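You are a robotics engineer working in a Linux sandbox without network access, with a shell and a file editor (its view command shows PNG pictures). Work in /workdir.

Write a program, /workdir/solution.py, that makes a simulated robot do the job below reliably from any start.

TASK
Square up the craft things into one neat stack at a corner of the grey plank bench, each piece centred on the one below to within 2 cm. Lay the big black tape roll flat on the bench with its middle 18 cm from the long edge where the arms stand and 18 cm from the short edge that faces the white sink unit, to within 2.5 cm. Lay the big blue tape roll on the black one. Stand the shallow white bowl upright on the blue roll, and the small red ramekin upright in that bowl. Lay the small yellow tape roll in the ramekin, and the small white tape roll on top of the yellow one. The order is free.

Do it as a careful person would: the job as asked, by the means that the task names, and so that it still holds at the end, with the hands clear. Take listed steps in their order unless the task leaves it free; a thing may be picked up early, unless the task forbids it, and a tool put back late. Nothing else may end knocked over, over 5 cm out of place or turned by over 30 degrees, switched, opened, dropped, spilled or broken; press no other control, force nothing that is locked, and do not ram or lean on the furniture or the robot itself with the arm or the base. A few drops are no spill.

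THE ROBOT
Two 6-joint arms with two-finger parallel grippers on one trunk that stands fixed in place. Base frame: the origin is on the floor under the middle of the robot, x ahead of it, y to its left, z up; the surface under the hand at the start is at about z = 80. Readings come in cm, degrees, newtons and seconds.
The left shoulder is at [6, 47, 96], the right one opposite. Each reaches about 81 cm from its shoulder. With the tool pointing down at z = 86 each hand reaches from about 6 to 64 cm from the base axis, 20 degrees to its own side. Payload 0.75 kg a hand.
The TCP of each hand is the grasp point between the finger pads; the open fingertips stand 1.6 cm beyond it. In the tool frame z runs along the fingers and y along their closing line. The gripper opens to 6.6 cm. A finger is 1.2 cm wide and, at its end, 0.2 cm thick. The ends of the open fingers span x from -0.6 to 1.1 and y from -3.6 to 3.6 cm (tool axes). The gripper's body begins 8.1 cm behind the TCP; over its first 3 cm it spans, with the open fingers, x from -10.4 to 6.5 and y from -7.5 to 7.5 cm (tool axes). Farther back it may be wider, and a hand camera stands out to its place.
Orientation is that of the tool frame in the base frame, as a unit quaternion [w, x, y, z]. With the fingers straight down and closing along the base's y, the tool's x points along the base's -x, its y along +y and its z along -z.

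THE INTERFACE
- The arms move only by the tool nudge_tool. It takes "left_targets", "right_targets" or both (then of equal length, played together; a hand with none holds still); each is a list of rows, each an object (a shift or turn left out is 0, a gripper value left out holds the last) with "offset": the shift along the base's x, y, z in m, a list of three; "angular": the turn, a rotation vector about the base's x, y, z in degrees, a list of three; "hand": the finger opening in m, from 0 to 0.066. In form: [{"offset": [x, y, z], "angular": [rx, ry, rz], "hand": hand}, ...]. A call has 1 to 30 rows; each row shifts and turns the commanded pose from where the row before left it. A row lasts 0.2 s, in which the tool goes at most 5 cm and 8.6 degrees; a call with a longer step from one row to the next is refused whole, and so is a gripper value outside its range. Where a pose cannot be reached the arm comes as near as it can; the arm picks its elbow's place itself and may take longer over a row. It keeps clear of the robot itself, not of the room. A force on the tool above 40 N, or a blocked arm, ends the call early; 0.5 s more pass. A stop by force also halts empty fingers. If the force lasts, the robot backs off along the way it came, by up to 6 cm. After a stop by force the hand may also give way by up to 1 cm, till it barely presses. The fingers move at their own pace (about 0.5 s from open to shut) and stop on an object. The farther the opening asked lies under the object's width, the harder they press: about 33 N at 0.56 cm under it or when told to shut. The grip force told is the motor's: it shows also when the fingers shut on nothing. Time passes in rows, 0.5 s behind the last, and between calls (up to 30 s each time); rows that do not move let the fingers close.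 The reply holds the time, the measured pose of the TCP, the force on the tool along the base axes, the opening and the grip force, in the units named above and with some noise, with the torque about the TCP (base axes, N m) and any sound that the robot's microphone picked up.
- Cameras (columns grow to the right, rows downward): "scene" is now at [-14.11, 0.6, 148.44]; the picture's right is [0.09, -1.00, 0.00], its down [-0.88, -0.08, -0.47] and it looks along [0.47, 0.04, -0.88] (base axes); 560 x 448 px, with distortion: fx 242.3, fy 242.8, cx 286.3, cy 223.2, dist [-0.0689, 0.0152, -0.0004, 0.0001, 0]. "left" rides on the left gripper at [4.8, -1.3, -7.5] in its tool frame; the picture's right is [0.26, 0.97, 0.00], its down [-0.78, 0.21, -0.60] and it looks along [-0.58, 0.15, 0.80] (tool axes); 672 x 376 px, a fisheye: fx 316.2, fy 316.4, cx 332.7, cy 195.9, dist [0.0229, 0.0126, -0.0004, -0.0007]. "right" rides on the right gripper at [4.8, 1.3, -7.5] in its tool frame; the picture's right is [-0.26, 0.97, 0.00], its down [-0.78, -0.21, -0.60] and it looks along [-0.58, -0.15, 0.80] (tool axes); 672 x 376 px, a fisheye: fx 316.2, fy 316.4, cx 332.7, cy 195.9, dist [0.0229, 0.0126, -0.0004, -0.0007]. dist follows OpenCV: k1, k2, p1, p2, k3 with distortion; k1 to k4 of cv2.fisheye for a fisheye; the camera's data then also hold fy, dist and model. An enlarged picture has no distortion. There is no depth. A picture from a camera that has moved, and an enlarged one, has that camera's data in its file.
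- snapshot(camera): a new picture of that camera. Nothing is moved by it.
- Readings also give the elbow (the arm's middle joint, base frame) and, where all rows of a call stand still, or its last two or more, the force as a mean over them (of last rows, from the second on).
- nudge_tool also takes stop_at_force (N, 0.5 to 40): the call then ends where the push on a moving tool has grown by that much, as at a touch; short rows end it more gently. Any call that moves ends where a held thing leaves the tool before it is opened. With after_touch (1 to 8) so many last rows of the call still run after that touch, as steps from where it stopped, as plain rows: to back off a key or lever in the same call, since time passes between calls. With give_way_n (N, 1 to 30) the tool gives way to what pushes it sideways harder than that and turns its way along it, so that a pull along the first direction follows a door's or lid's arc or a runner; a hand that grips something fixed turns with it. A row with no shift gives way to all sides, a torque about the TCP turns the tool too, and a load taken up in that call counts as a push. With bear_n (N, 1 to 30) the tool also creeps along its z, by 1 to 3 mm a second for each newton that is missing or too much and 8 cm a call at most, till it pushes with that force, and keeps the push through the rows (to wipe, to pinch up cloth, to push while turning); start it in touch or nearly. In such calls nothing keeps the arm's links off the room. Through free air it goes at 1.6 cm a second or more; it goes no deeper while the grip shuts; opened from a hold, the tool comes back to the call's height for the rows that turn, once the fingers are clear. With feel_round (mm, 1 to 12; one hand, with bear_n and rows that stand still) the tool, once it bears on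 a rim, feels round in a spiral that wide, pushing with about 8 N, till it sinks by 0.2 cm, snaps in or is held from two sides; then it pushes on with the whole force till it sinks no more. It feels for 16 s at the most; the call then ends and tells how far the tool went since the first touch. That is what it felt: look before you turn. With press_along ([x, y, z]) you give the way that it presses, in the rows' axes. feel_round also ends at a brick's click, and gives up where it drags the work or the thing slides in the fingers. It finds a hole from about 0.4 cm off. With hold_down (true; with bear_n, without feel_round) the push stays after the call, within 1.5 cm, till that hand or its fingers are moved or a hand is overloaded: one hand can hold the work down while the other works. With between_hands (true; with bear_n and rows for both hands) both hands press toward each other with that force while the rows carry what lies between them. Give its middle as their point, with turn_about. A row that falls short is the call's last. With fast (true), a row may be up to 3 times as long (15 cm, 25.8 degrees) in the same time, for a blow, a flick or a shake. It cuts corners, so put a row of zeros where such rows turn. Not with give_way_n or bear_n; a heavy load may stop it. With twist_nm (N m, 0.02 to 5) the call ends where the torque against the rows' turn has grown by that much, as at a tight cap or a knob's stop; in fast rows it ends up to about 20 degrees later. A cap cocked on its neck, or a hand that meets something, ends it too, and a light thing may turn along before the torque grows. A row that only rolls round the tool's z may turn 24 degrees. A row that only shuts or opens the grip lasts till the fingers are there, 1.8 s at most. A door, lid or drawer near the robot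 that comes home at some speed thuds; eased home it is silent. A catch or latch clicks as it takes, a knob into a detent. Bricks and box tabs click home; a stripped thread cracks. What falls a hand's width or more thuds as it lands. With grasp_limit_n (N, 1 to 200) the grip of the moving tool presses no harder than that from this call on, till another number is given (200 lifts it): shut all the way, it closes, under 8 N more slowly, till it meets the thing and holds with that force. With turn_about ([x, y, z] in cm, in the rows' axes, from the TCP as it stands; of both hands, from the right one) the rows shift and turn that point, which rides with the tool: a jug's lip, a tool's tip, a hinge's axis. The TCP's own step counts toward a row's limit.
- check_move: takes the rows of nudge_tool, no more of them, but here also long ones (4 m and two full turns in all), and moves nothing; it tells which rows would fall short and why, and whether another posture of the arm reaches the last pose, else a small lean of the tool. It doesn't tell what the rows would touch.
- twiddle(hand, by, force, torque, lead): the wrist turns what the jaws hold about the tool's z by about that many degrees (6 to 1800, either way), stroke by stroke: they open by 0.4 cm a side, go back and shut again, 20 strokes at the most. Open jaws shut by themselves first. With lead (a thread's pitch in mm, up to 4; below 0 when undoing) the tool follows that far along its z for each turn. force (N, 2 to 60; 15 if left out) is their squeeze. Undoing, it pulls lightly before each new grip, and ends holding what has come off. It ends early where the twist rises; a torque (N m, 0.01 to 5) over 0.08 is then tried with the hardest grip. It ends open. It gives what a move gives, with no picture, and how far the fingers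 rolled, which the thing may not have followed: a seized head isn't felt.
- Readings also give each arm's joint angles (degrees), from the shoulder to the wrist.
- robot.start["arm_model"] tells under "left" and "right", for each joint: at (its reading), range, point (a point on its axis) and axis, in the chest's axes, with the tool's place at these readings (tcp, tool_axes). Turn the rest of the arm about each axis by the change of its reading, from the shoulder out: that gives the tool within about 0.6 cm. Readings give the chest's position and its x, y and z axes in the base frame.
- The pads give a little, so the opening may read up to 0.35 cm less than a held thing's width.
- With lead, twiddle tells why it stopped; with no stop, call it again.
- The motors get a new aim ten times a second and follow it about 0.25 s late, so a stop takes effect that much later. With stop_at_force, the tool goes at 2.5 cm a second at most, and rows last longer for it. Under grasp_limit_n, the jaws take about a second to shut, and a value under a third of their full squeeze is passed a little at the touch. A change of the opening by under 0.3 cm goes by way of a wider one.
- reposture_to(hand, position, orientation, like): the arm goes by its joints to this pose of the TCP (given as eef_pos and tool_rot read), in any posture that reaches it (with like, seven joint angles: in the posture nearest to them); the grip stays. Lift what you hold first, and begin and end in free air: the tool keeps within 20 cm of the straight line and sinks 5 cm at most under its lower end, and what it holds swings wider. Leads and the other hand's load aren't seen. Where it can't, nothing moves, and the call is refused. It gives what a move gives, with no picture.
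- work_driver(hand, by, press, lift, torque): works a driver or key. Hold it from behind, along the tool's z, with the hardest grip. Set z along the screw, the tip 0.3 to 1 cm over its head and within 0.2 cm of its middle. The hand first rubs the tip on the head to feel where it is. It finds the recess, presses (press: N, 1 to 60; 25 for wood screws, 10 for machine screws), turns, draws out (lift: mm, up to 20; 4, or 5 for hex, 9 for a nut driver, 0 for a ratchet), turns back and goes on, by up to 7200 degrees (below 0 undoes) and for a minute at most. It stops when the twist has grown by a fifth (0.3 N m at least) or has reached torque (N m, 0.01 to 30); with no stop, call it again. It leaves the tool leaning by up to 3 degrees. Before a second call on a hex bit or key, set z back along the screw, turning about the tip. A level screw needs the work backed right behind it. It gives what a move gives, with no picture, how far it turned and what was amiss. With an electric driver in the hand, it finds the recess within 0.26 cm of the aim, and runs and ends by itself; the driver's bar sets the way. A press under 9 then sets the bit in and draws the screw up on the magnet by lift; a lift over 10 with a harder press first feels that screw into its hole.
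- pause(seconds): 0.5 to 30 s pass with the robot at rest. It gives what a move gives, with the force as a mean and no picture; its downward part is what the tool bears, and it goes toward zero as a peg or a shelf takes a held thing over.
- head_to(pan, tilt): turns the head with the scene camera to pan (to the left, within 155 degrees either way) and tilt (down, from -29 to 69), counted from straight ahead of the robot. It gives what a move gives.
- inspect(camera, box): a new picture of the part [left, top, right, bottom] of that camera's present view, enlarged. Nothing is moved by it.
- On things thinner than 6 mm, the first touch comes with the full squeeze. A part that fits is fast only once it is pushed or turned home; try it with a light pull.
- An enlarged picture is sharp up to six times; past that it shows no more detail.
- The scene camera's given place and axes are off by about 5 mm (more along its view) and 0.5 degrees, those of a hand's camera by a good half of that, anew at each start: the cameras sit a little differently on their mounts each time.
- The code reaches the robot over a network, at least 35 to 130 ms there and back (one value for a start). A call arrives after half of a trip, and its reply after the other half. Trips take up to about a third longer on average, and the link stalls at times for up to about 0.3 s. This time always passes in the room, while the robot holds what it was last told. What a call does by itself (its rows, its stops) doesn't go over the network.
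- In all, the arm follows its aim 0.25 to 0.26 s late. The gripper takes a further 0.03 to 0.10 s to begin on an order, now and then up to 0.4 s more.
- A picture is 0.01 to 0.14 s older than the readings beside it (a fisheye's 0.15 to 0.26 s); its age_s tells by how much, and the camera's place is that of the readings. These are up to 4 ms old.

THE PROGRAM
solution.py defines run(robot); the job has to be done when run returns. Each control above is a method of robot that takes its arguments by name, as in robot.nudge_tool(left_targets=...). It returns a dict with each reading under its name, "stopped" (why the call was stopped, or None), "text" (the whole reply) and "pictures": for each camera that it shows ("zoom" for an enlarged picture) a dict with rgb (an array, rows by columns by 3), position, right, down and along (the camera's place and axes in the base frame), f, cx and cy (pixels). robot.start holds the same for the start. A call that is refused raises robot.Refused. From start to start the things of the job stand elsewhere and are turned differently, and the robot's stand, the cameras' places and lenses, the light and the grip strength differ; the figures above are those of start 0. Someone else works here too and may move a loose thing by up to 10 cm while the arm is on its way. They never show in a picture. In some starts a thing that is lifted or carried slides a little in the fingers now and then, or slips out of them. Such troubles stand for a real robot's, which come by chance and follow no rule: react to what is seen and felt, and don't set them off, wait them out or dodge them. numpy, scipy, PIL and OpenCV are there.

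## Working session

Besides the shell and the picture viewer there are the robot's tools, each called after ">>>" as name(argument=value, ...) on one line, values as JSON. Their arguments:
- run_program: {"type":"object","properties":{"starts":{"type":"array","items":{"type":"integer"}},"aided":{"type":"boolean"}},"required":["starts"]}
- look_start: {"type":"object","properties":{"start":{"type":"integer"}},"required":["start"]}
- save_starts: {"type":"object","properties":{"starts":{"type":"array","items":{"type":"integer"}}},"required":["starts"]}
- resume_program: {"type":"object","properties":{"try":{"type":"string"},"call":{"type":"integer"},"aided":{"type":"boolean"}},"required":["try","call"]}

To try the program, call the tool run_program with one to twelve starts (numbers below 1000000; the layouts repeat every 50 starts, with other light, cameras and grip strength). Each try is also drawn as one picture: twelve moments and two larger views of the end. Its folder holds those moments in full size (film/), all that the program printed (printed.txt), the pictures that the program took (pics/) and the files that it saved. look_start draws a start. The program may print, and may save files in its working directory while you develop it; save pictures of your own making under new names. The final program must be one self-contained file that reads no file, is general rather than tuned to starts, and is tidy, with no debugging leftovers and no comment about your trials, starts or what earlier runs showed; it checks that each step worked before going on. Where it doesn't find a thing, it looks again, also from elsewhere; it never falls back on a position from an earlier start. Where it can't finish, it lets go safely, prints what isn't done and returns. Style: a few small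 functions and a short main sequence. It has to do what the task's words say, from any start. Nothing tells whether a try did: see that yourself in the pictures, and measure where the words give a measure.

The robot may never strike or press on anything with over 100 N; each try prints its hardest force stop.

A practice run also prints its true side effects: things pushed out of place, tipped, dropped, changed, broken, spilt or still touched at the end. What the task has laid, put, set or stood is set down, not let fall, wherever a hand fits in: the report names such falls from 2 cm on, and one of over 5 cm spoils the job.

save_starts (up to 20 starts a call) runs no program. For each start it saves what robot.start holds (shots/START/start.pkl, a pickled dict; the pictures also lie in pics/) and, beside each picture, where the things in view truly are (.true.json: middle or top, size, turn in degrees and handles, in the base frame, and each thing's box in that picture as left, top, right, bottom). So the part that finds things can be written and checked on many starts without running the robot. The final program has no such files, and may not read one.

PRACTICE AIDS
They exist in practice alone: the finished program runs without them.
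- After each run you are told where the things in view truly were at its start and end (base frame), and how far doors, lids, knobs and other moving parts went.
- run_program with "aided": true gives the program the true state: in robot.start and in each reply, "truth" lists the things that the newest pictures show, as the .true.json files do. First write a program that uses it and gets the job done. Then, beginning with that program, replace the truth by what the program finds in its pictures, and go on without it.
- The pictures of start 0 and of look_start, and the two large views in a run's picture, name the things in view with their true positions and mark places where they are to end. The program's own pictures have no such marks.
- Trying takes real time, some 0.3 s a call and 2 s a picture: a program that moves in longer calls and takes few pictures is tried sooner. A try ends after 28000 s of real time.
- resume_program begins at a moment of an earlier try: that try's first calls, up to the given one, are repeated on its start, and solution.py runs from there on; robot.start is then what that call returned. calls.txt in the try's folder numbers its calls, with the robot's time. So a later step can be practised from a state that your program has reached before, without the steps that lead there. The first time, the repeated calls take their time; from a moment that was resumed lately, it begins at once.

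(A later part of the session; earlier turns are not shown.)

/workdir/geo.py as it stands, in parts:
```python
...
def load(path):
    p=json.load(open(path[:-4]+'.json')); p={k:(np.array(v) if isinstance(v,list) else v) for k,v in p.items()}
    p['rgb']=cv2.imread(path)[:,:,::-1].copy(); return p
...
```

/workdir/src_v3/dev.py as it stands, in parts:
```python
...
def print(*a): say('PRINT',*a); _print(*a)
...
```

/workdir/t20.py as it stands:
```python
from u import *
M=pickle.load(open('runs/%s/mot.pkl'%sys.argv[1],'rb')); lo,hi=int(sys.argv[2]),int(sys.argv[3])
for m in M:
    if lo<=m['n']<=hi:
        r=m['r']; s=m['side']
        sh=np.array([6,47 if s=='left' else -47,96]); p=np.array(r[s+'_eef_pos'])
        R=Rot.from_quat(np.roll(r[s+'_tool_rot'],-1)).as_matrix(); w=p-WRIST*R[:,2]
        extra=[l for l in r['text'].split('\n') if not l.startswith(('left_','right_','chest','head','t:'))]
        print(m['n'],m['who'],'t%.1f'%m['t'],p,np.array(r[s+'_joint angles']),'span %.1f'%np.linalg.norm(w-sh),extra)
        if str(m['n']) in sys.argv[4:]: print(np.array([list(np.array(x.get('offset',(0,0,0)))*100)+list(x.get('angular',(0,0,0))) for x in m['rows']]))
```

>>> run_program(starts=[238,242,244,245,246,249])

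```text
start 238: the program ran to its end; ended at 299 s after 208 calls; force stops 0; side effects: none; picture: runs/021_start238/film.png
truly, at the start (base frame, cm): duct tape middle [36.0, 4.0, 82.4], turned -90.0 degrees; bench top top [62.5, 52.0, 80.0], turned -90.0 degrees; masking tape middle [66.2, -22.2, 81.2], turned -145.0 degrees; shallow bowl middle [65.7, 16.3, 82.2], turned -173.0 degrees; ramekin middle [53.8, -7.1, 82.3], turned -72.0 degrees; dish top [65.7, 16.3, 80.5], turned -173.0 degrees; insulating tape middle [42.7, 24.7, 80.9], turned 122.0 degrees; ramekin top [53.8, -7.1, 80.8], turned -72.0 degrees; insulating tape middle [28.5, -25.1, 80.9], turned -18.0 degrees
truly, at the end (base frame, cm): duct tape middle [38.2, -9.9, 82.4], turned -85.0 degrees; bench top top [62.5, 52.0, 80.0], turned -90.0 degrees; masking tape middle [37.9, -9.9, 86.0], turned -89.0 degrees; shallow bowl middle [38.1, -9.8, 89.5], turned 149.0 degrees; ramekin middle [37.7, -9.8, 90.1], turned -45.0 degrees; dish top [38.1, -9.8, 87.8], turned 149.0 degrees; insulating tape middle [37.6, -9.7, 89.5], turned 26.0 degrees; ramekin top [37.7, -9.8, 88.6], turned -45.0 degrees; insulating tape middle [37.7, -9.7, 91.4], turned 21.0 degrees
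truly, parts that move: air pump dial turns from 0 (shut) to 90 (open) degrees: 0 at the start, 0 to 0 on the way, 0 at the end
The stack is done.
blaR10 bluR25 bowL25 ramR20 yelL0* yelR0 whiR0

start 242: the program ran to its end; ended at 375 s after 252 calls; force stops 1, the hardest at 40 N; side effects: none; picture: runs/021_start242/film.png
truly, at the start (base frame, cm): duct tape middle [38.7, 5.1, 82.4], turned -179.0 degrees; bench top top [62.5, 57.0, 80.0], turned -90.0 degrees; masking tape middle [68.1, -13.0, 81.2], turned -46.0 degrees; shallow bowl middle [55.1, 22.4, 82.2], turned 122.0 degrees; ramekin middle [53.4, -2.3, 82.3], turned -28.0 degrees; dish top [55.1, 22.4, 80.5], turned 122.0 degrees; insulating tape middle [23.4, 25.6, 80.9], turned -10.0 degrees; ramekin top [53.4, -2.3, 80.8], turned -28.0 degrees; insulating tape middle [37.3, -18.4, 80.9], turned -63.0 degrees
truly, at the end (base frame, cm): duct tape middle [38.6, -5.0, 82.4], turned -143.0 degrees; bench top top [62.5, 57.0, 80.0], turned -90.0 degrees; masking tape middle [38.3, -4.8, 86.0], turned 51.0 degrees; shallow bowl middle [38.5, -4.9, 89.5], turned 124.0 degrees; ramekin middle [38.2, -5.1, 90.1], turned 13.0 degrees; dish top [38.5, -4.9, 87.8], turned 124.0 degrees; insulating tape middle [38.0, -4.8, 89.5], turned -112.0 degrees; ramekin top [38.2, -5.1, 88.6], turned 13.0 degrees; insulating tape middle [38.1, -4.8, 91.4], turned 7.0 degrees
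truly, parts that move: air pump dial turns from 0 (shut) to 90 (open) degrees: 0 at the start, 0 to 0 on the way, 0 at the end
STOPPED place c57 (right hand): the held thing left the tool; the comma
Trying again: the blue roll slipped out of the fingers.
STOPPED place c160 (right hand): the force on the tool passed its limit 
The stack is done.
blaR15 bluR40 bluR30 whiR0* bowL10 ramR25 yelL5* yelR5 whiR5

start 244: the program ran to its end; ended at 531 s after 294 calls; force stops 0; side effects: none; picture: runs/021_start244/film.png
truly, at the start (base frame, cm): duct tape middle [39.7, 10.4, 82.4], turned 90.0 degrees; bench top top [62.5, 47.0, 80.0], turned -90.0 degrees; masking tape middle [67.8, -26.3, 81.2], turned 76.0 degrees; shallow bowl middle [61.8, 8.9, 82.2], turned -82.0 degrees; ramekin middle [65.8, -12.1, 82.3], turned 168.0 degrees; dish top [61.8, 8.9, 80.5], turned -82.0 degrees; insulating tape middle [47.0, 21.2, 80.9], turned -5.0 degrees; insulating tape middle [50.3, -22.6, 80.9], turned -43.0 degrees
truly, at the end (base frame, cm): duct tape middle [38.5, -14.9, 82.4], turned 107.0 degrees; bench top top [62.5, 47.0, 80.0], turned -90.0 degrees; masking tape middle [38.4, -14.9, 86.0], turned 124.0 degrees; shallow bowl middle [38.5, -15.1, 89.5], turned -81.0 degrees; ramekin middle [38.0, -15.1, 90.1], turned -142.0 degrees; dish top [38.5, -15.1, 87.8], turned -81.0 degrees; insulating tape middle [38.1, -15.0, 89.5], turned -88.0 degrees; ramekin top [38.0, -15.1, 88.6], turned -142.0 degrees; insulating tape middle [38.1, -15.1, 91.4], turned -13.0 degrees
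truly, parts that move: air pump dial turns from 0 (shut) to 90 (open) degrees: 0 at the start, 0 to 0 on the way, 0 at the end
Trying again: the blue roll slipped out of the fingers.
Trying again: the blue roll is not where it was.
The stack is done.
blaR30 bluR25 bluR35 bluR35 bowL30 ramR35 yelL0* yelR0 whiR0

start 245: the program ran to its end; ended at 317 s after 219 calls; force stops 0; side effects: none; picture: runs/021_start245/film.png
truly, at the start (base frame, cm): duct tape middle [33.7, 4.7, 82.4], turned 76.0 degrees; bench top top [62.5, 47.0, 80.0], turned -90.0 degrees; masking tape middle [60.0, -24.9, 81.2], turned -15.0 degrees; shallow bowl middle [60.9, 14.4, 82.2], turned -11.0 degrees; ramekin middle [63.0, -7.2, 82.3], turned 53.0 degrees; dish top [60.9, 14.4, 80.5], turned -11.0 degrees; insulating tape middle [32.5, 25.5, 80.9], turned 24.0 degrees; insulating tape middle [38.0, -30.3, 80.9], turned -83.0 degrees
truly, at the end (base frame, cm): duct tape middle [38.7, -14.8, 82.4], turned 70.0 degrees; bench top top [62.5, 47.0, 80.0], turned -90.0 degrees; masking tape middle [38.4, -14.7, 86.0], turned 26.0 degrees; shallow bowl middle [38.9, -15.0, 89.5], turned 1.0 degrees; ramekin middle [38.6, -14.8, 90.1], turned 97.0 degrees; dish top [38.9, -15.0, 87.8], turned 1.0 degrees; insulating tape middle [38.5, -14.8, 89.5], turned -16.0 degrees; ramekin top [38.6, -14.8, 88.6], turned 97.0 degrees; insulating tape middle [38.6, -14.6, 91.4], turned 10.0 degrees
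truly, parts that move: air pump dial turns from 0 (shut) to 90 (open) degrees: 0 at the start, 0 to 0 on the way, 0 at the end
Trying again: the yellow roll is not where it was.
The stack is done.
blaR10 bluR10 bowL30 ramR40 yelL0* yelR0 yelR10 whiR0

start 246: the program ran to its end; ended at 294 s after 209 calls; force stops 0; side effects: none; picture: runs/021_start246/film.png
truly, at the start (base frame, cm): duct tape middle [28.7, 4.7, 82.4], turned 79.0 degrees; bench top top [62.5, 52.0, 80.0], turned -90.0 degrees; masking tape middle [61.4, -22.8, 81.2], turned 71.0 degrees; shallow bowl middle [67.3, 8.5, 82.2], turned 166.0 degrees; ramekin middle [61.7, -7.3, 82.3], turned -118.0 degrees; dish top [67.3, 8.5, 80.5], turned 166.0 degrees; insulating tape middle [39.6, 30.3, 80.9], turned 121.0 degrees; ramekin top [61.7, -7.3, 80.8], turned -118.0 degrees; insulating tape middle [39.3, -25.2, 80.9], turned -172.0 degrees
truly, at the end (base frame, cm): duct tape middle [38.7, -9.7, 82.4], turned 75.0 degrees; bench top top [62.5, 52.0, 80.0], turned -90.0 degrees; masking tape middle [38.6, -9.8, 86.0], turned 127.0 degrees; shallow bowl middle [38.7, -10.0, 89.5], turned 108.0 degrees; ramekin middle [38.3, -9.9, 90.1], turned -72.0 degrees; dish top [38.7, -10.0, 87.8], turned 108.0 degrees; insulating tape middle [38.4, -9.6, 89.5], turned 34.0 degrees; ramekin top [38.3, -9.9, 88.6], turned -72.0 degrees; insulating tape middle [38.2, -9.8, 91.4], turned -171.0 degrees
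The stack is done.
blaR5 bluR15 bowL35 ramR35 yelL0* yelR0 whiR5

start 249: the program ran to its end; ended at 351 s after 239 calls; force stops 0; side effects: none; picture: runs/021_start249/film.png
truly, at the start (base frame, cm): duct tape middle [30.4, 0.2, 82.4], turned 150.0 degrees; bench top top [62.5, 57.0, 80.0], turned -90.0 degrees; masking tape middle [63.8, -16.2, 81.2], turned -3.0 degrees; shallow bowl middle [53.0, 11.8, 82.2], turned 0.0 degrees; ramekin middle [58.0, -0.6, 82.3], turned -88.0 degrees; dish top [53.0, 11.8, 80.5], turned 0.0 degrees; insulating tape middle [37.9, 14.1, 80.9], turned -54.0 degrees; ramekin top [58.0, -0.6, 80.8], turned -88.0 degrees; insulating tape middle [38.3, -18.3, 80.9], turned 114.0 degrees
truly, at the end (base frame, cm): duct tape middle [38.6, -4.9, 82.4], turned 138.0 degrees; bench top top [62.5, 57.0, 80.0], turned -90.0 degrees; masking tape middle [38.4, -4.9, 86.0], turned 55.0 degrees; shallow bowl middle [38.7, -5.0, 89.5], turned -5.0 degrees; ramekin middle [38.1, -5.0, 90.1], turned -41.0 degrees; dish top [38.7, -5.0, 87.8], turned -5.0 degrees; insulating tape middle [38.3, -4.7, 89.5], turned -160.0 degrees; ramekin top [38.1, -5.0, 88.6], turned -41.0 degrees; insulating tape middle [38.0, -4.9, 91.4], turned -176.0 degrees
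Trying again: the blue roll is not where it was.
The stack is done.
blaR0 bluR25 bluR50 whiR0* bowL10 ramR40 yelL5* yelR5 whiR5
```

```bash
cd /workdir && grep -n -B14 -A16 "STOPPED (right hand): the force\|STOPPED.*force on" runs/021_start242/log.txt | cut -c1-190 | head -60; python t20.py 021_start242 159 161 160 | cut -c1-400; grep -n "PRINT\|MOVE" runs/020_start244/log.txt | head; grep -B6 "ramekin is not where" runs/020_start244/log.txt | cut -c1-170
```

```text
180- 205 MOVE ramekin right cost 6.0 [-1, 25] yaw 28 68 to [38.68 -5.23 92.4 ] 0.0s
181- 209       c149 grip 3 cmd [0. 0. 0.] miss  F [4.4, -0.3, 3.0] o 6.61
182- 214       c150 travel 24 cmd [ 28.93  40.48 -18.93] miss [ 0.17 -0.27 -1.17] F [-18.7, -19.8, -4.4] o 6.61
183- 214    #62 pick hand ['ramekin'] d [ 0.05 -0.3   0.  ] up [-0.    0.02] q 0.83/0.83 
184- 217       c152 travel 8 cmd [ 5.21  0.22 -3.05] miss [-0.29  0.09 -0.11] F [-14.2, -12.3, 0.7] o 6.61
185- 218       c153 settle 2 cmd [ 0.29 -0.09 -2.45] miss [0.22 0.32 0.5 ] F [1.1, 2.9, 6.0] o 6.61
186- 219       c154 settle 3 cmd [ 0.06 -0.07  2.33] miss [ 0.01  0.08 -0.2 ] F [27.2, 25.4, -1.8] o 6.61
187- 219    #63 pick hand ['ramekin'] d [-0.01  0.04  0.02] up [ 0. -0.] q 0.52/0.52 
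188- 221       c156 grip 3 cmd [0. 0. 0.] miss  F [4.5, 4.3, -6.3] o 2.43
189- 223       c157 descend 6 cmd [-0.38 -0.27 -6.2 ] miss [-0.02 -0.12  0.19] F [3.8, 4.4, 6.3] o 2.43
190- 224       c158 grip 3 cmd [0. 0. 0.] miss  F [5.7, 4.3, 7.4] o 0.58
191- 224   picked, shift [ 0.23 -0.49 -0.01] twist [1.15 0.06 0.  ] opening 0.58
192- 226       c159 rise 5 cmd [0.32 0.29 9.28] miss [-0.05 -0.12 -1.41] F [4.9, 4.5, -10.5] o 0.53
193- 228       c160 travel 13 cmd [-13.22  -0.22   9.71] miss [12.05  0.46 -1.08] F [-26.2, -24.7, -11.8] o 0.53
194: 228 STOPPED stopped in row 8 (right hand): the force on the tool passed its limit at 40 N (the readings are from after the stop); the commanded pose is now the measured one
195: 228 PRINT STOPPED place c160 (right hand): the force on the tool passed its limit 
196- 230       c161 travel 10 cmd [-12.06  -0.47   1.92] miss [ 0.6  -0.12 -1.58] F [19.6, 18.3, 1.5] o 0.5
197- 231       c162 settle 2 cmd [-0.6   0.12  0.  ] miss [-0.06  0.02 -0.03] F [19.1, 18.8, 1.1] o 0.5
198- 231    #64 place zoom ['ramekin'] d [ 0.13  0.25 -0.88] up [-0.12 -0.01] q 0.85/1.00 
199- 231    #65 place foot ['blue roll'] d [ 0.02 -0.   -0.03] up [-0.  0.] q 1.00/1.00 
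200- 233       c165 settle 3 cmd [-0.06 -0.22 -1.9 ] miss [-0.42 -0.03  0.1 ] F [-17.2, -15.9, -8.2] o 0.5
201- 234       c166 settle 3 cmd [ 0.42  0.03 -4.86] miss [0.14 0.11 0.66] F [2.6, 2.9, 5.7] o 0.5
202- 235       c167 settle 2 cmd [-0.14 -0.11 -0.66] miss [ 0.12 -0.02  0.03] F [1.9, 0.7, 4.2] o 0.5
203- 235    #66 place zoom ['ramekin'] d [ 0.07  0.   -0.17] up [-0. -0.] q 0.90/1.00 
204- 237       c169 descend 3 cmd [-0.19  0.01 -1.08] miss [ 0.03 -0.16 -0.08] F [3.2, 2.8, 5.7] o 0.5
205- 239       c170 grip 3 cmd [0. 0. 0.] miss  F [-3.1, -2.8, -2.6] o 2.38
206- 239   placed, shift [ 0.47 -0.23 -0.59] twist [ 1.78 -6.98  0.05] miss [ 0.04 -0.18 -0.31]
207- 241       c171 rise 4 cmd [0.03 0.03 7.28] miss [-0.14  0.07 -0.71] F [-0.2, 0.9, -7.7] o 2.38
208- 246       c172 travel 22 cmd [-20.96 -40.34  14.3 ] miss [0.28 0.2  2.45] F [2.2, 2.6, -10.1] o 2.38
209- 246    #67 survey zoom ['white roll'] d [-0.01  0.01  0.02] up [-0.    0.01] q 0.99/1.00 
210- 246    #68 survey zoom ['yellow roll'] d [ 0.15  0.1  -0.28] up [-0.    0.01] q 0.99/1.00 
211- 246    #69 survey zoom ['ramekin'] d [ 0.12 -0.21 -0.43] up [-0.01 -0.  ] q 0.80/1.00 
159 rise t225.6 [55.48 -6.1  89.16] [41.6 49.7  0.  46.7 -7.4 61.2 15.6] span 57.7 ["right joints allow a turn about the tool's z of: [160.0, -190.0]"]
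160 travel t227.8 [54.35 -5.83 97.85] [41.9 46.7  0.  35.8 -4.7 74.5  8.9] span 59.2 ["right joints allow a turn about the tool's z of: [160.0, -180.0]", 'stops so far: 1, the hardest at 40 N', 'stopped in row 8 (right hand): the force on the tool passed its limit at 40 N (the readings are from after the stop); the commanded pose is now the measured one']
[[ 0.    0.    2.38  0.    0.    0.  ]
 [ 0.    0.    2.38  0.    0.    0.  ]
 [ 0.01  0.01 -2.82 -1.66  1.89  0.  ]
 [ 0.    0.    2.38  0.    0.    0.  ]
 [-0.05 -0.05  2.76  1.66 -1.89 -0.  ]
 [-1.88 -0.03  1.28  0.15 -0.09  5.65]
 [-1.88 -0.03  1.28  0.15 -0.09  5.65]
 [-1.88 -0.03  0.05  0.15 -0.09  5.65]
 [-1.88 -0.03  0.01  0.15 -0.09  5.65]
 [-1.88 -0.03  0.01  0.15 -0.09  5.65]
 [-1.88 -0.03  0.01  0.15 -0.09  5.65]
 [-1.88 -0.03 -0.01  0.15 -0.09  5.65]
 [ 0.    0.    0.    0.    0.    0.  ]]
161 travel t230.4 [42.9  -6.41 98.03] [ 44.5  24.8   0.   73.4  10.1  61.1 -25.7] span 51.9 ["right joints allow a turn about the tool's z of: [200.0, -150.0]", 'stops so far: 1, the hardest at 40 N']
19:  12 MOVE black roll right cost 4.2 [-1, 30] yaw 44 59 to [ 39.27 -14.68  84.8 ] 0.1s
52:  54 MOVE blue roll right cost 3.3 [-1, 25] yaw 3 59 to [ 39.46 -14.66  87.3 ] 0.1s
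83:  88 MOVE bowl left cost 5.5 [1, 35] yaw -19 -32 to [ 39.28 -14.52  91.6 ] 0.0s
151: 176 MOVE ramekin right cost 5.9 [-1, 35] yaw 15 60 to [ 39.45 -14.96  92.4 ] 0.0s
155: 184 PRINT Trying again: the ramekin is not where it was.
200: 241 PRINT Looking again: no arm can take the ramekin to the stack.
240: 292 PRINT Looking again: no arm can take the ramekin to the stack.
280: 344 PRINT Looking again: no arm can take the ramekin to the stack.
320: 392 PRINT Looking again: no arm can take the ramekin to the stack.
359: 441 PRINT Not in place: ramekin, yellow roll, white roll.
 176    #70 survey foot ['black roll'] d [ 0.01 -0.01  0.  ] up [0. 0.] q 0.69/1.00 
 176 built 3 goal [ 39.27 -14.68  80.  ] whi[ 51.7 -22.8  81.9] yel[47.8 21.3 81.9] ram[ 66.9 -11.9  84.6] bow[ 39.4 -15.   91.6] blu[ 39.4 -14.5  87.3] bla[ 39.5 -14.7  
 176 MOVE ramekin right cost 5.9 [-1, 35] yaw 15 60 to [ 39.45 -14.96  92.4 ] 0.0s
 179       c108 grip 3 cmd [0. 0. 0.] miss  F [1.1, -1.0, -0.1] o 6.58
 184       c109 travel 25 cmd [ 39.51  31.55 -22.84] miss [-0.01 -0.7  -1.07] F [-15.5, -10.0, 2.6] o 6.58
 184    #71 pick hand ['ramekin'] d [ 0.3  -2.33  0.89] up [ 0.06 -0.03] q 0.23/0.88 FAIL
 184 PRINT Trying again: the ramekin is not where it was.
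```

```bash
cd /workdir && sed -n 108,118p runs/020_start244/calls.txt | cut -c1-150; sed -n 155,162p runs/020_start244/log.txt | cut -c1-150
```

```text
108 178.9 s nudge_tool
109 184.4 s nudge_tool
110 184.5 s snapshot
111 186.1 s nudge_tool
112 187.3 s nudge_tool
113 192.7 s nudge_tool
114 192.7 s inspect
115 193.1 s inspect
116 193.4 s inspect
117 193.9 s inspect
118 194.5 s inspect
 184 PRINT Trying again: the ramekin is not where it was.
 186       c111 grip 3 cmd [0. 0. 0.] miss  F [-16.0, -9.9, 0.5] o 2.46
 187       c112 rise 3 cmd [0.21 0.14 3.25] miss [ 0.12  0.04 -0.16] F [0.2, -0.7, -9.2] o 2.46
 193       c113 travel 24 cmd [-39.7  -31.35  21.42] miss [0.75 0.56 3.09] F [2.5, 2.3, -7.8] o 2.46
 193    #72 survey zoom ['white roll'] d [ 0.43 -0.02  3.3 ] up [ 0.3  -0.01] q 0.35/1.00 FAIL
 193    #73 survey zoom ['white roll'] d [ 2.61 -3.45 -0.89] up [ 0.44 -0.22] q 0.40/1.00 FAIL
 193    #74 survey zoom ['white roll'] d [ 0.65  0.38 -0.81] up [0.02 0.06] q 0.42/1.00 FAIL
 193    #75 survey zoom ['white roll'] d [1.83 1.42 1.04] up [-0.24  0.  ] q 0.32/1.00 FAIL
```

>>> resume_program(try="020_start244", call=113)

```text
start 244: the program ran to its end; ended at 694 s after 220 calls; force stops 1, the hardest at 40 N; side effects: none; picture: runs/022_start244/film.png
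truly, at the start (base frame, cm): duct tape middle [39.7, 10.4, 82.4], turned 90.0 degrees; bench top top [62.5, 47.0, 80.0], turned -90.0 degrees; masking tape middle [67.8, -26.3, 81.2], turned 76.0 degrees; shallow bowl middle [61.8, 8.9, 82.2], turned -82.0 degrees; ramekin middle [65.8, -12.1, 82.3], turned 168.0 degrees; dish top [61.8, 8.9, 80.5], turned -82.0 degrees; insulating tape middle [47.0, 21.2, 80.9], turned -5.0 degrees; insulating tape middle [50.3, -22.6, 80.9], turned -43.0 degrees
truly, at the end (base frame, cm): duct tape middle [38.6, -14.9, 82.4], turned 109.0 degrees; bench top top [62.5, 47.0, 80.0], turned -90.0 degrees; masking tape middle [38.5, -14.8, 86.0], turned 132.0 degrees; shallow bowl middle [38.7, -15.2, 89.5], turned -98.0 degrees; ramekin middle [38.4, -14.9, 90.1], turned -139.0 degrees; dish top [38.7, -15.2, 87.8], turned -98.0 degrees; insulating tape middle [38.4, -14.7, 89.5], turned -75.0 degrees; ramekin top [38.4, -14.9, 88.6], turned -139.0 degrees; insulating tape middle [38.5, -14.9, 91.4], turned 65.0 degrees
truly, parts that move: air pump dial turns from 0 (shut) to 90 (open) degrees: 0 at the start, 0 to 0 on the way, 0 at the end
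STOPPED place c41 (right hand): the force on the tool passed its limit 
Trying again: the right arm was stopped on its way.
Looking again: the right arm was stopped on its way.
The stack is done.
ramR65 ramR30 yelL0* yelR0 whiR0
```

```bash
cd /workdir && sed -n '/MOVE ramekin right/,/MOVE yellow/p' runs/022_start244/log.txt | cut -c1-190 | head -70; python t20.py 022_start244 28 52 | cut -c1-330
```

```text
 289 MOVE ramekin right cost 21.2 [-1, 65] yaw 16 59 to [ 39.46 -14.96  92.4 ] 1.0s
 295       c30 grip 3 cmd [0. 0. 0.] miss  F [-0.3, 0.3, 0.1] o 6.59
 301       c31 travel 28 cmd [ 44.55  36.61 -23.18] miss [-0.02 -0.07 -1.03] F [-11.1, -9.3, 6.2] o 6.59
 301    #77 pick hand ['ramekin'] d [-0.75  0.07  0.17] up [-0.03  0.03] q 0.71/0.72 
 303       c33 travel 6 cmd [ 6.87 -0.06  0.9 ] miss [-0.25  0.2  -0.22] F [-15.6, -11.9, 6.5] o 6.59
 304       c34 settle 2 cmd [ 0.25 -0.2  -0.78] miss [-0.    0.11 -0.  ] F [-14.7, -11.7, 7.5] o 6.59
 304    #78 pick hand ['ramekin'] d [ 0.11 -0.07 -0.24] up [ 0.02 -0.01] q 0.39/0.40 
 306       c36 grip 3 cmd [0. 0. 0.] miss  F [-3.3, -1.3, 4.7] o 2.4
 307       c37 settle 2 cmd [ 0.06 -0.06 -0.38] miss [-0.1   0.02 -0.1 ] F [-14.2, -11.5, 8.4] o 2.4
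 308       c38 descend 5 cmd [ 0.1  -0.02 -3.4 ] miss [ 0.07 -0.16  0.15] F [-11.1, -9.1, 11.0] o 2.4
 310       c39 grip 3 cmd [0. 0. 0.] miss  F [-12.6, -8.7, 10.5] o 0.68
 310   picked, shift [ 0.71 -0.09  0.2 ] twist [1.28 1.06 0.01] opening 0.68
 311       c40 rise 3 cmd [0.32 0.2  5.94] miss [ 0.02  0.04 -1.24] F [2.4, 0.6, -11.1] o 0.45
 312       c41 travel 17 cmd [-30.69  -7.07  13.03] miss [ 28.72   6.27 -12.4 ] F [-7.6, -5.8, 5.9] o 0.36
 312 STOPPED stopped in row 4 (right hand): the force on the tool passed its limit at 40 N (the readings are from after the stop); the commanded pose is now the measured one
 312 PRINT STOPPED place c41 (right hand): the force on the tool passed its limit 
 314       c42 travel 17 cmd [-28.66  -6.23  14.61] miss [18.73  4.35 -7.14] F [15.8, 8.7, -8.1] o 0.36
 316       c43 travel 12 cmd [-18.73  -4.35   8.69] miss [18.06  4.33 -4.18] F [16.6, 8.8, -7.9] o 0.36
 316 PRINT Trying again: the right arm was stopped on its way.
 317       c44 rise 3 cmd [-0.01 -0.01  1.04] miss [-0.21  0.05  0.22] F [13.9, 6.6, -7.9] o 0.36
 318       c45 travel 10 cmd [ 12.78   2.71 -13.82] miss [-11.47  -2.6    9.48] F [-14.3, -5.1, 2.1] o 0.36
 320       c46 travel 10 cmd [11.41  2.57 -7.78] miss [-10.61  -2.44   9.4 ] F [-15.7, -7.3, -0.5] o 0.36
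 321       c47 travel 10 cmd [10.53  2.4  -7.7 ] miss [-10.07  -2.51  10.  ] F [-15.2, -8.4, -1.3] o 0.36
 321 PRINT Looking again: the right arm was stopped on its way.
 322       c48 descend 4 cmd [-0.01 -0.01 -1.73] miss [0.28 0.12 1.16] F [2.3, 1.4, 4.3] o 0.36
 324       c49 descend 3 cmd [-0.28 -0.12 -1.16] miss [-0.01  0.07  0.07] F [0.5, -1.7, 3.0] o 0.36
 325       c50 descend 4 cmd [ 0.01 -0.07 -2.04] miss [ 0.03 -0.21 -0.05] F [1.7, -0.3, 4.1] o 0.36
 326       c51 descend 3 cmd [-0.03  0.21 -1.93] miss [0.04 0.04 0.06] F [2.4, -0.2, 4.2] o 0.36
 328       c52 descend 4 cmd [-0.04 -0.04 -2.03] miss [-0.11  0.04  0.  ] F [2.9, 0.6, 3.3] o 0.36
 329       c53 descend 3 cmd [ 0.11 -0.04 -1.98] miss [-0.08  0.06  0.93] F [1.8, 1.4, 3.5] o 0.36
 330       c54 descend 4 cmd [ 0.08 -0.06 -2.9 ] miss [-0.12 -0.01 -0.01] F [3.2, 1.1, 3.6] o 0.36
 331       c55 descend 3 cmd [ 0.12  0.01 -1.97] miss [-0.17  0.07  0.88] F [-2.8, -1.5, 3.2] o 0.36
 332       c56 descend 4 cmd [ 0.17 -0.07 -2.85] miss [0.1  0.12 1.36] F [-13.3, -8.2, 10.7] o 0.36
 333       c57 descend 3 cmd [-0.1  -0.12 -1.36] miss [0.11 0.13 1.36] F [-12.1, -8.2, 10.2] o 0.36
 335       c58 grip 3 cmd [0. 0. 0.] miss  F [-7.1, -5.7, 5.9] o 2.4
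 336       c59 rise 4 cmd [0.31 0.19 6.83] miss [-0.01  0.03 -0.67] F [-0.9, -0.9, -8.6] o 2.4
 342       c60 travel 26 cmd [-41.56 -34.24  22.28] miss [0.66 0.46 3.11] F [2.9, 2.3, -7.8] o 2.4
 342    #79 survey zoom ['white roll'] d [ 1.08  0.61 -0.05] up [ 0.01 -0.02] q 0.21/1.00 FAIL
 342    #80 survey zoom ['white roll'] d [ 2.71 -0.31  2.39] up [0.27 0.01] q 0.33/1.00 FAIL
 342    #81 survey zoom ['white roll'] d [-0.14  0.03 -0.09] up [-0.01  0.  ] q 0.50/1.00 FAIL
 342    #82 survey zoom ['white roll'] d [-0.15  0.04 -0.25] up [0.05 0.12] q 0.34/1.00 FAIL
 342    #83 survey zoom ['white roll'] d [ 0.06  0.22 -0.21] up [-0.01 -0.04] q 0.32/1.00 FAIL
 342    #84 survey zoom ['white roll'] d [ 3.44  2.02 -0.06] up [-0.01  0.  ] q 0.50/1.00 FAIL
 342    #85 survey zoom ['white roll'] d [-0.18 -0.21 -0.66] up [-0.16 -0.28] q 0.30/1.00 FAIL
 342    #86 survey zoom ['white roll'] d [ 0.02 -0.   -0.2 ] up [ 0.03 -0.05] q 0.30/1.00 FAIL
 342    #87 survey zoom ['white roll'] d [-0.19 -0.14 -0.18] up [0.11 0.06] q 0.22/1.00 FAIL
 342    #88 survey zoom ['white roll'] d [ 3.74  0.61 -2.64] up [ 0.09 -0.02] q 0.44/1.00 FAIL
 342    #89 survey zoom ['white roll'] d [ 0.11  0.01 -0.34] up [ 0.11 -0.23] q 0.31/1.00 FAIL
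 342    #90 survey zoom ['white roll'] d [-0.13  0.26 -0.08] up [-0.07  0.14] q 0.25/1.00 FAIL
 342    #91 survey zoom ['white roll'] d [-0.75  0.06 -0.12] up [-0.49 -0.25] q 0.35/1.00 FAIL
 342    #92 survey zoom ['white roll'] d [-0.03 -0.22 -0.55] up [-0.27  0.6 ] q 0.33/1.00 FAIL
 360       c67 travel 28 cmd [ 25.76 -53.23 -18.11] miss [ 0.47  0.05 -0.8 ] F [-10.8, 15.1, -2.3] o 3.41
 362       c69 rise 3 cmd [-0.03  0.04  3.75] miss [-0.08 -0.01  0.04] F [-1.1, 1.4, -6.5] o 3.41
 368       c70 travel 27 cmd [-25.76  53.36  13.97] miss [ 0.08 -0.05  3.23] F [2.2, -2.8, -8.1] o 3.41
 368    #93 survey hand ['white roll'] d [ 2.13 -3.54 -3.67] up [-0.05 -0.  ] q 0.49/1.00 FAIL
 368    #94 survey hand ['white roll'] d [-0.01 -0.17 -0.  ] up [-0.06 -0.01] q 0.33/1.00 FAIL
 368    #95 survey hand ['white roll'] d [-0.71 -0.31  0.08] up [0.19 0.02] q 0.30/1.00 FAIL
 368    #96 survey hand ['white roll'] d [ 0.78 -0.23 -0.81] up [-0.13 -0.  ] q 0.27/1.00 FAIL
 368    #97 survey hand ['white roll'] d [0.28 0.2  0.03] up [0.05 0.01] q 0.43/1.00 FAIL
 368    #98 survey hand ['white roll'] d [ 2.15 -1.74 -2.41] up [ 0.1  -0.11] q 0.35/1.00 FAIL
 368    #99 survey hand ['white roll'] d [ 0.92 -1.74 -2.28] up [-0.2  -0.08] q 0.34/1.00 FAIL
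 368    #100 survey hand ['white roll'] d [ 1.3  -1.6  -1.55] up [0.1  0.01] q 0.24/0.72 FAIL
 368    #101 survey hand ['white roll'] d [-0.2   0.29  0.49] up [-0.06 -0.19] q 0.39/1.00 FAIL
 368    #102 survey hand ['white roll'] d [-0.57  0.24  0.48] up [ 0.1  -0.11] q 0.36/1.00 FAIL
 368    #103 survey hand ['white roll'] d [0.1  2.39 0.69] up [-0.25  0.82] q 0.36/1.00 FAIL
 368    #104 survey hand ['white roll'] d [ 1.31 -1.14 -1.69] up [-0.15 -0.09] q 0.31/1.00 FAIL
 383       c71 travel 18 cmd [ 22.92  26.1  -17.48] miss [-0.11 -0.53 -0.29] F [-10.7, -8.1, -1.2] o 2.4
 384       c73 rise 3 cmd [-0.04 -0.02  2.01] miss [ 0.04  0.21 -0.26] F [2.3, 0.4, -7.3] o 2.4
 388       c74 travel 17 cmd [-23.06 -26.23  13.76] miss [0.28 0.51 1.53] F [2.2, 2.7, -7.5] o 2.4
 388    #105 survey hand ['white roll'] d [-0.27 -0.06  0.18] up [0.01 0.04] q 0.94/1.00 
28 travel t289.0 [ 21.45 -46.77 112.45] [  1.  -37.6   0.  110.1  -0.2 106.3   0.9] span 39.4 ["right joints allow a turn about the tool's z of: [170.0, -170.0]"]
30 grip t294.6 [ 21.43 -46.8  112.55] [  1.  -37.7   0.  110.   -0.2 106.3   0.8] span 39.5 ["right joints allow a turn about the tool's z of: [170.0, -170.0]"]
31 travel t300.8 [ 65.56 -10.27  88.8 ] [ 36.9  48.3   0.   69.  -86.7  18.7  95.8] span 53.1 ["right joints allow a turn about the tool's z of: [80.0, -270.0]"]
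33 travel t302.9 [ 72.18 -10.13  89.48] [ 33.3  61.1   0.   44.  -60.1  18.5  63.6] span 58.1 ["right joints allow a turn about the tool's z of: [110.0, -240.0]"]
34 settle t303.8 [ 72.43 -10.22  88.7 ] [ 33.1  62.5   0.   42.7 -60.   18.6  63.5] span 58.3 ["right joints allow a turn about the tool's z of: [110.0, -240.0]"]
36 grip t305.5 [ 72.55 -10.37  88.82] [ 33.1  62.5   0.   42.7 -61.7  18.9  65.3] span 58.3 ["right joints allow a turn about the tool's z of: [110.0, -240.0]"]
37 settle t306.6 [ 72.51 -10.41  88.34] [ 32.8  62.7   0.   42.2 -55.4  18.7  59.7] span 58.4 ["right joints allow a turn about the tool's z of: [110.0, -230.0]"]
38 descend t308.2 [ 72.68 -10.59  85.09] [ 32.8  66.3   0.   41.7 -66.   17.4  70.5] span 58.5 ["right joints allow a turn about the tool's z of: [100.0, -250.0]"]
39 grip t309.6 [ 72.68 -10.46  85.15] [ 32.8  66.4   0.   41.5 -66.   17.4  70.7] span 58.5 ["right joints allow a turn about the tool's z of: [100.0, -250.0]"]
40 rise t310.7 [ 72.7  -10.42  86.41] [ 32.8  65.3   0.   40.9 -59.6  18.4  63.6] span 58.6 ["right joints allow a turn about the tool's z of: [110.0, -240.0]"]
41 travel t312.0 [ 70.73 -11.22  87.04] [ 32.4  57.8   0.   54.6 -75.9  13.2  79.6] span 56.3 ["right joints allow a turn about the tool's z of: [100.0, -250.0]", 'stops so far: 1, the hardest at 40 N', 'stopped in row 4 (right hand): the force on the tool passed its limit at 40 N (the readings are from after the stop); the comm
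42 travel t314.2 [ 60.74 -13.14  93.82] [  31.9   31.8    0.    89.3 -174.4    4.1  174.4] span 47.1 ['right hand out of reach, approached as far as the arm can: row 8 (row 8: joint 4, 6 at its end (1 is at the shoulder); short by 0.9 cm and 2.0 degrees)', "right joints allow a turn about the tool's z of: [10.0, -350.0]", 'stops
43 travel t315.7 [ 60.07 -13.16  97.94] [  32.    27.     0.    88.8 -168.9   -1.   168.1] span 47.2 ["right hand out of reach, approached as far as the arm can: row 3 (row 3: the arm can't take that pose from this posture; short by 1.5 cm and 2.0 degrees)", "right joints allow a turn about the tool's z of: [140.0, -350.0]", 'st
44 rise t316.9 [ 59.86 -13.11  98.86] [  32.    26.     0.    88.9 -161.4   -1.6  160.5] span 47.2 ["right joints allow a turn about the tool's z of: [50.0, -350.0]", 'stops so far: 1, the hardest at 40 N']
45 travel t318.4 [ 61.14 -13.03  96.92] [  31.5   29.6    0.    86.3 -159.5   -1.2  159.4] span 48.0 ['right hand out of reach, approached as far as the arm can: row 4 (row 4: joint 4, 6 at its end (1 is at the shoulder); short by 2.5 cm and 3.0 degrees)', "right joints allow a turn about the tool's z of: [280.0, -350.0]", 'stop
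46 travel t319.8 [ 62.   -12.87  98.34] [  31.2   29.8    0.    83.5 -168.6   -3.   168. ] span 49.0 ['right hand out of reach, approached as far as the arm can: row 4 (row 4: joint 4, 6 at its end (1 is at the shoulder); short by 1.7 cm and 3.0 degrees)', "right joints allow a turn about the tool's z of: [20.0, -350.0]", 'stops
47 travel t321.1 [ 62.54 -12.94 100.44] [  30.9   29.1    0.    80.3 -176.3   -6.8  175.9] span 49.9 ['right hand out of reach, approached as far as the arm can: row 4 (row 4: joint 4, 6 at its end (1 is at the shoulder); short by 1.7 cm and 3.0 degrees)', "right joints allow a turn about the tool's z of: [10.0, -350.0]", 'stops
48 descend t322.5 [ 62.82 -12.82  99.62] [  30.9   30.2    0.    80.8 -174.8   -4.5  174.3] span 49.8 ["right joints allow a turn about the tool's z of: [20.0, -350.0]", 'stops so far: 1, the hardest at 40 N']
49 descend t323.7 [ 62.53 -12.87  98.53] [  30.9   30.6    0.    82.1 -167.5   -3.2  167.2] span 49.3 ["right joints allow a turn about the tool's z of: [20.0, -350.0]", 'stops so far: 1, the hardest at 40 N']
50 descend t325.1 [ 62.57 -13.15  96.44] [  30.8   32.1    0.    83.6 -165.3   -0.6  164.8] span 48.9 ["right joints allow a turn about the tool's z of: [350.0, -350.0]", 'stops so far: 1, the hardest at 40 N']
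51 descend t326.3 [ 62.58 -12.9   94.57] [  31.1   34.     0.    83.9 -167.5    1.2  167.1] span 48.8 ["right joints allow a turn about the tool's z of: [10.0, -350.0]", 'stops so far: 1, the hardest at 40 N']
52 descend t327.7 [ 62.43 -12.9   92.54] [  31.3   35.7    0.    85.5 -174.7    5.2  174.2] span 48.3 ["right joints allow a turn about the tool's z of: [0.0, 0.0]", 'stops so far: 1, the hardest at 40 N']
```

```bash
cd /workdir && cat > t29.py <<'E'
from u import *
rows=[]
for f in sorted(glob.glob(sys.argv[1]+'/mot.pkl')):
    if '022_' in f: continue
    J=[(abs(m['r'][m['side']+'_joint angles'][4]),m['r'][m['side']+'_joint angles'][5],m['n'],m['stage'],m['who'],abs(m['r'][m['side']+'_joint angles'][6])) for m in pickle.load(open(f,'rb'))]
    a=max(J); b=min(J,key=lambda j:j[1]); c=min(J,key=lambda j:j[1]*np.cos(np.radians(j[0])))
    print(f[5:18],'max j4',a[:5],' min j5',b[:5],' min down %.0f'%(c[1]*np.cos(np.radians(c[0]))),'j6',max(j[5] for j in J))
E
python t29.py 'runs/0[12][01289]_*'
```

```text
018_start201/ max j4 (37.1, 26.6, 154, 'pick', 'grip')  min j5 (27.9, 19.7, 170, 'place', 'descend')  min down 17 j6 50.9
018_start203/ max j4 (36.1, 36.9, 71, 'pick', 'travel')  min j5 (28.2, 30.5, 116, 'place', 'settle')  min down 27 j6 61.9
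018_start204/ max j4 (18.9, 69.9, 85, 'place', 'travel')  min j5 (0.1, 26.4, 137, 'pick', 'descend')  min down 26 j6 53.6
018_start220/ max j4 (30.1, 49.1, 84, 'pick', 'grip')  min j5 (23.5, 41.3, 124, 'place', 'descend')  min down 38 j6 51.8
018_start221/ max j4 (33.4, 37.1, 104, 'place', 'travel')  min j5 (21.3, 31.1, 101, 'pick', 'settle')  min down 28 j6 62.1
018_start222/ max j4 (21.6, 64.8, 103, 'pick', 'settle')  min j5 (1.8, 38.7, 216, 'pick', 'descend')  min down 39 j6 61.0
018_start223/ max j4 (30.0, 41.0, 117, 'place', 'settle')  min j5 (29.1, 33.5, 127, 'place', 'grip')  min down 29 j6 50.4
018_start226/ max j4 (30.5, 32.6, 135, 'place', 'grip')  min j5 (0.9, 27.4, 151, 'pick', 'grip')  min down 27 j6 52.5
018_start227/ max j4 (21.4, 63.0, 94, 'pick', 'travel')  min j5 (4.0, 44.0, 208, 'pick', 'grip')  min down 44 j6 67.3
018_start228/ max j4 (34.8, 37.0, 128, 'pick', 'descend')  min j5 (34.6, 36.5, 130, 'pick', 'grip')  min down 30 j6 61.2
018_start229/ max j4 (38.4, 25.1, 150, 'place', 'grip')  min j5 (37.8, 25.1, 149, 'place', 'descend')  min down 20 j6 57.0
018_start230/ max j4 (23.8, 54.8, 110, 'pick', 'grip')  min j5 (7.1, 43.9, 64, 'place', 'grip')  min down 44 j6 52.7
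019_start203/ max j4 (1.1, 108.7, 1, 'park', 'rise')  min j5 (0.2, 46.1, 629, 'survey', 'travel')  min down 46 j6 3.0
020_start231/ max j4 (36.1, 21.2, 132, 'place', 'grip')  min j5 (36.1, 21.2, 131, 'place', 'descend')  min down 17 j6 56.3
020_start232/ max j4 (36.4, 69.3, 114, 'pick', 'grip')  min j5 (29.1, 24.9, 65, 'place', 'grip')  min down 22 j6 65.6
020_start234/ max j4 (25.1, 35.5, 118, 'place', 'settle')  min j5 (4.7, 27.7, 77, 'pick', 'descend')  min down 28 j6 61.4
020_start235/ max j4 (28.5, 36.2, 113, 'place', 'travel')  min j5 (5.1, 24.9, 78, 'pick', 'descend')  min down 25 j6 62.3
020_start236/ max j4 (20.5, 49.4, 151, 'pick', 'descend')  min j5 (3.8, 36.7, 40, 'pick', 'grip')  min down 37 j6 72.4
020_start237/ max j4 (33.0, 35.0, 115, 'place', 'settle')  min j5 (1.0, 29.1, 137, 'pick', 'grip')  min down 28 j6 51.9
020_start238/ max j4 (39.3, 61.1, 389, 'pick', 'grip')  min j5 (12.3, 28.5, 568, 'pick', 'travel')  min down 28 j6 74.8
020_start239/ max j4 (24.9, 56.4, 83, 'pick', 'grip')  min j5 (16.2, 27.8, 129, 'place', 'grip')  min down 27 j6 52.3
020_start241/ max j4 (29.3, 32.2, 70, 'place', 'travel')  min j5 (19.1, 26.3, 79, 'place', 'descend')  min down 25 j6 55.6
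020_start242/ max j4 (44.2, 24.1, 90, 'place', 'grip')  min j5 (44.2, 24.1, 90, 'place', 'grip')  min down 17 j6 61.6
020_start243/ max j4 (32.1, 56.6, 106, 'pick', 'grip')  min j5 (23.5, 27.0, 152, 'place', 'grip')  min down 25 j6 52.7
020_start244/ max j4 (31.4, 21.2, 33, 'place', 'grip')  min j5 (31.4, 21.2, 33, 'place', 'grip')  min down 18 j6 53.3
021_start238/ max j4 (18.7, 43.5, 55, 'place', 'travel')  min j5 (16.7, 36.3, 64, 'place', 'descend')  min down 35 j6 51.7
021_start242/ max j4 (23.3, 33.6, 87, 'place', 'grip')  min j5 (11.1, 27.9, 57, 'place', 'travel')  min down 27 j6 67.2
021_start244/ max j4 (33.1, 28.3, 88, 'place', 'travel')  min j5 (31.3, 21.3, 32, 'place', 'descend')  min down 18 j6 56.1
021_start245/ max j4 (37.0, 19.9, 121, 'place', 'descend')  min j5 (37.0, 19.9, 121, 'place', 'descend')  min down 16 j6 76.6
021_start246/ max j4 (28.6, 34.6, 88, 'place', 'settle')  min j5 (13.8, 34.2, 84, 'pick', 'grip')  min down 30 j6 68.3
021_start249/ max j4 (87.7, 19.4, 77, 'place', 'descend')  min j5 (87.7, 19.4, 77, 'place', 'descend')  min down 1 j6 106.3
```

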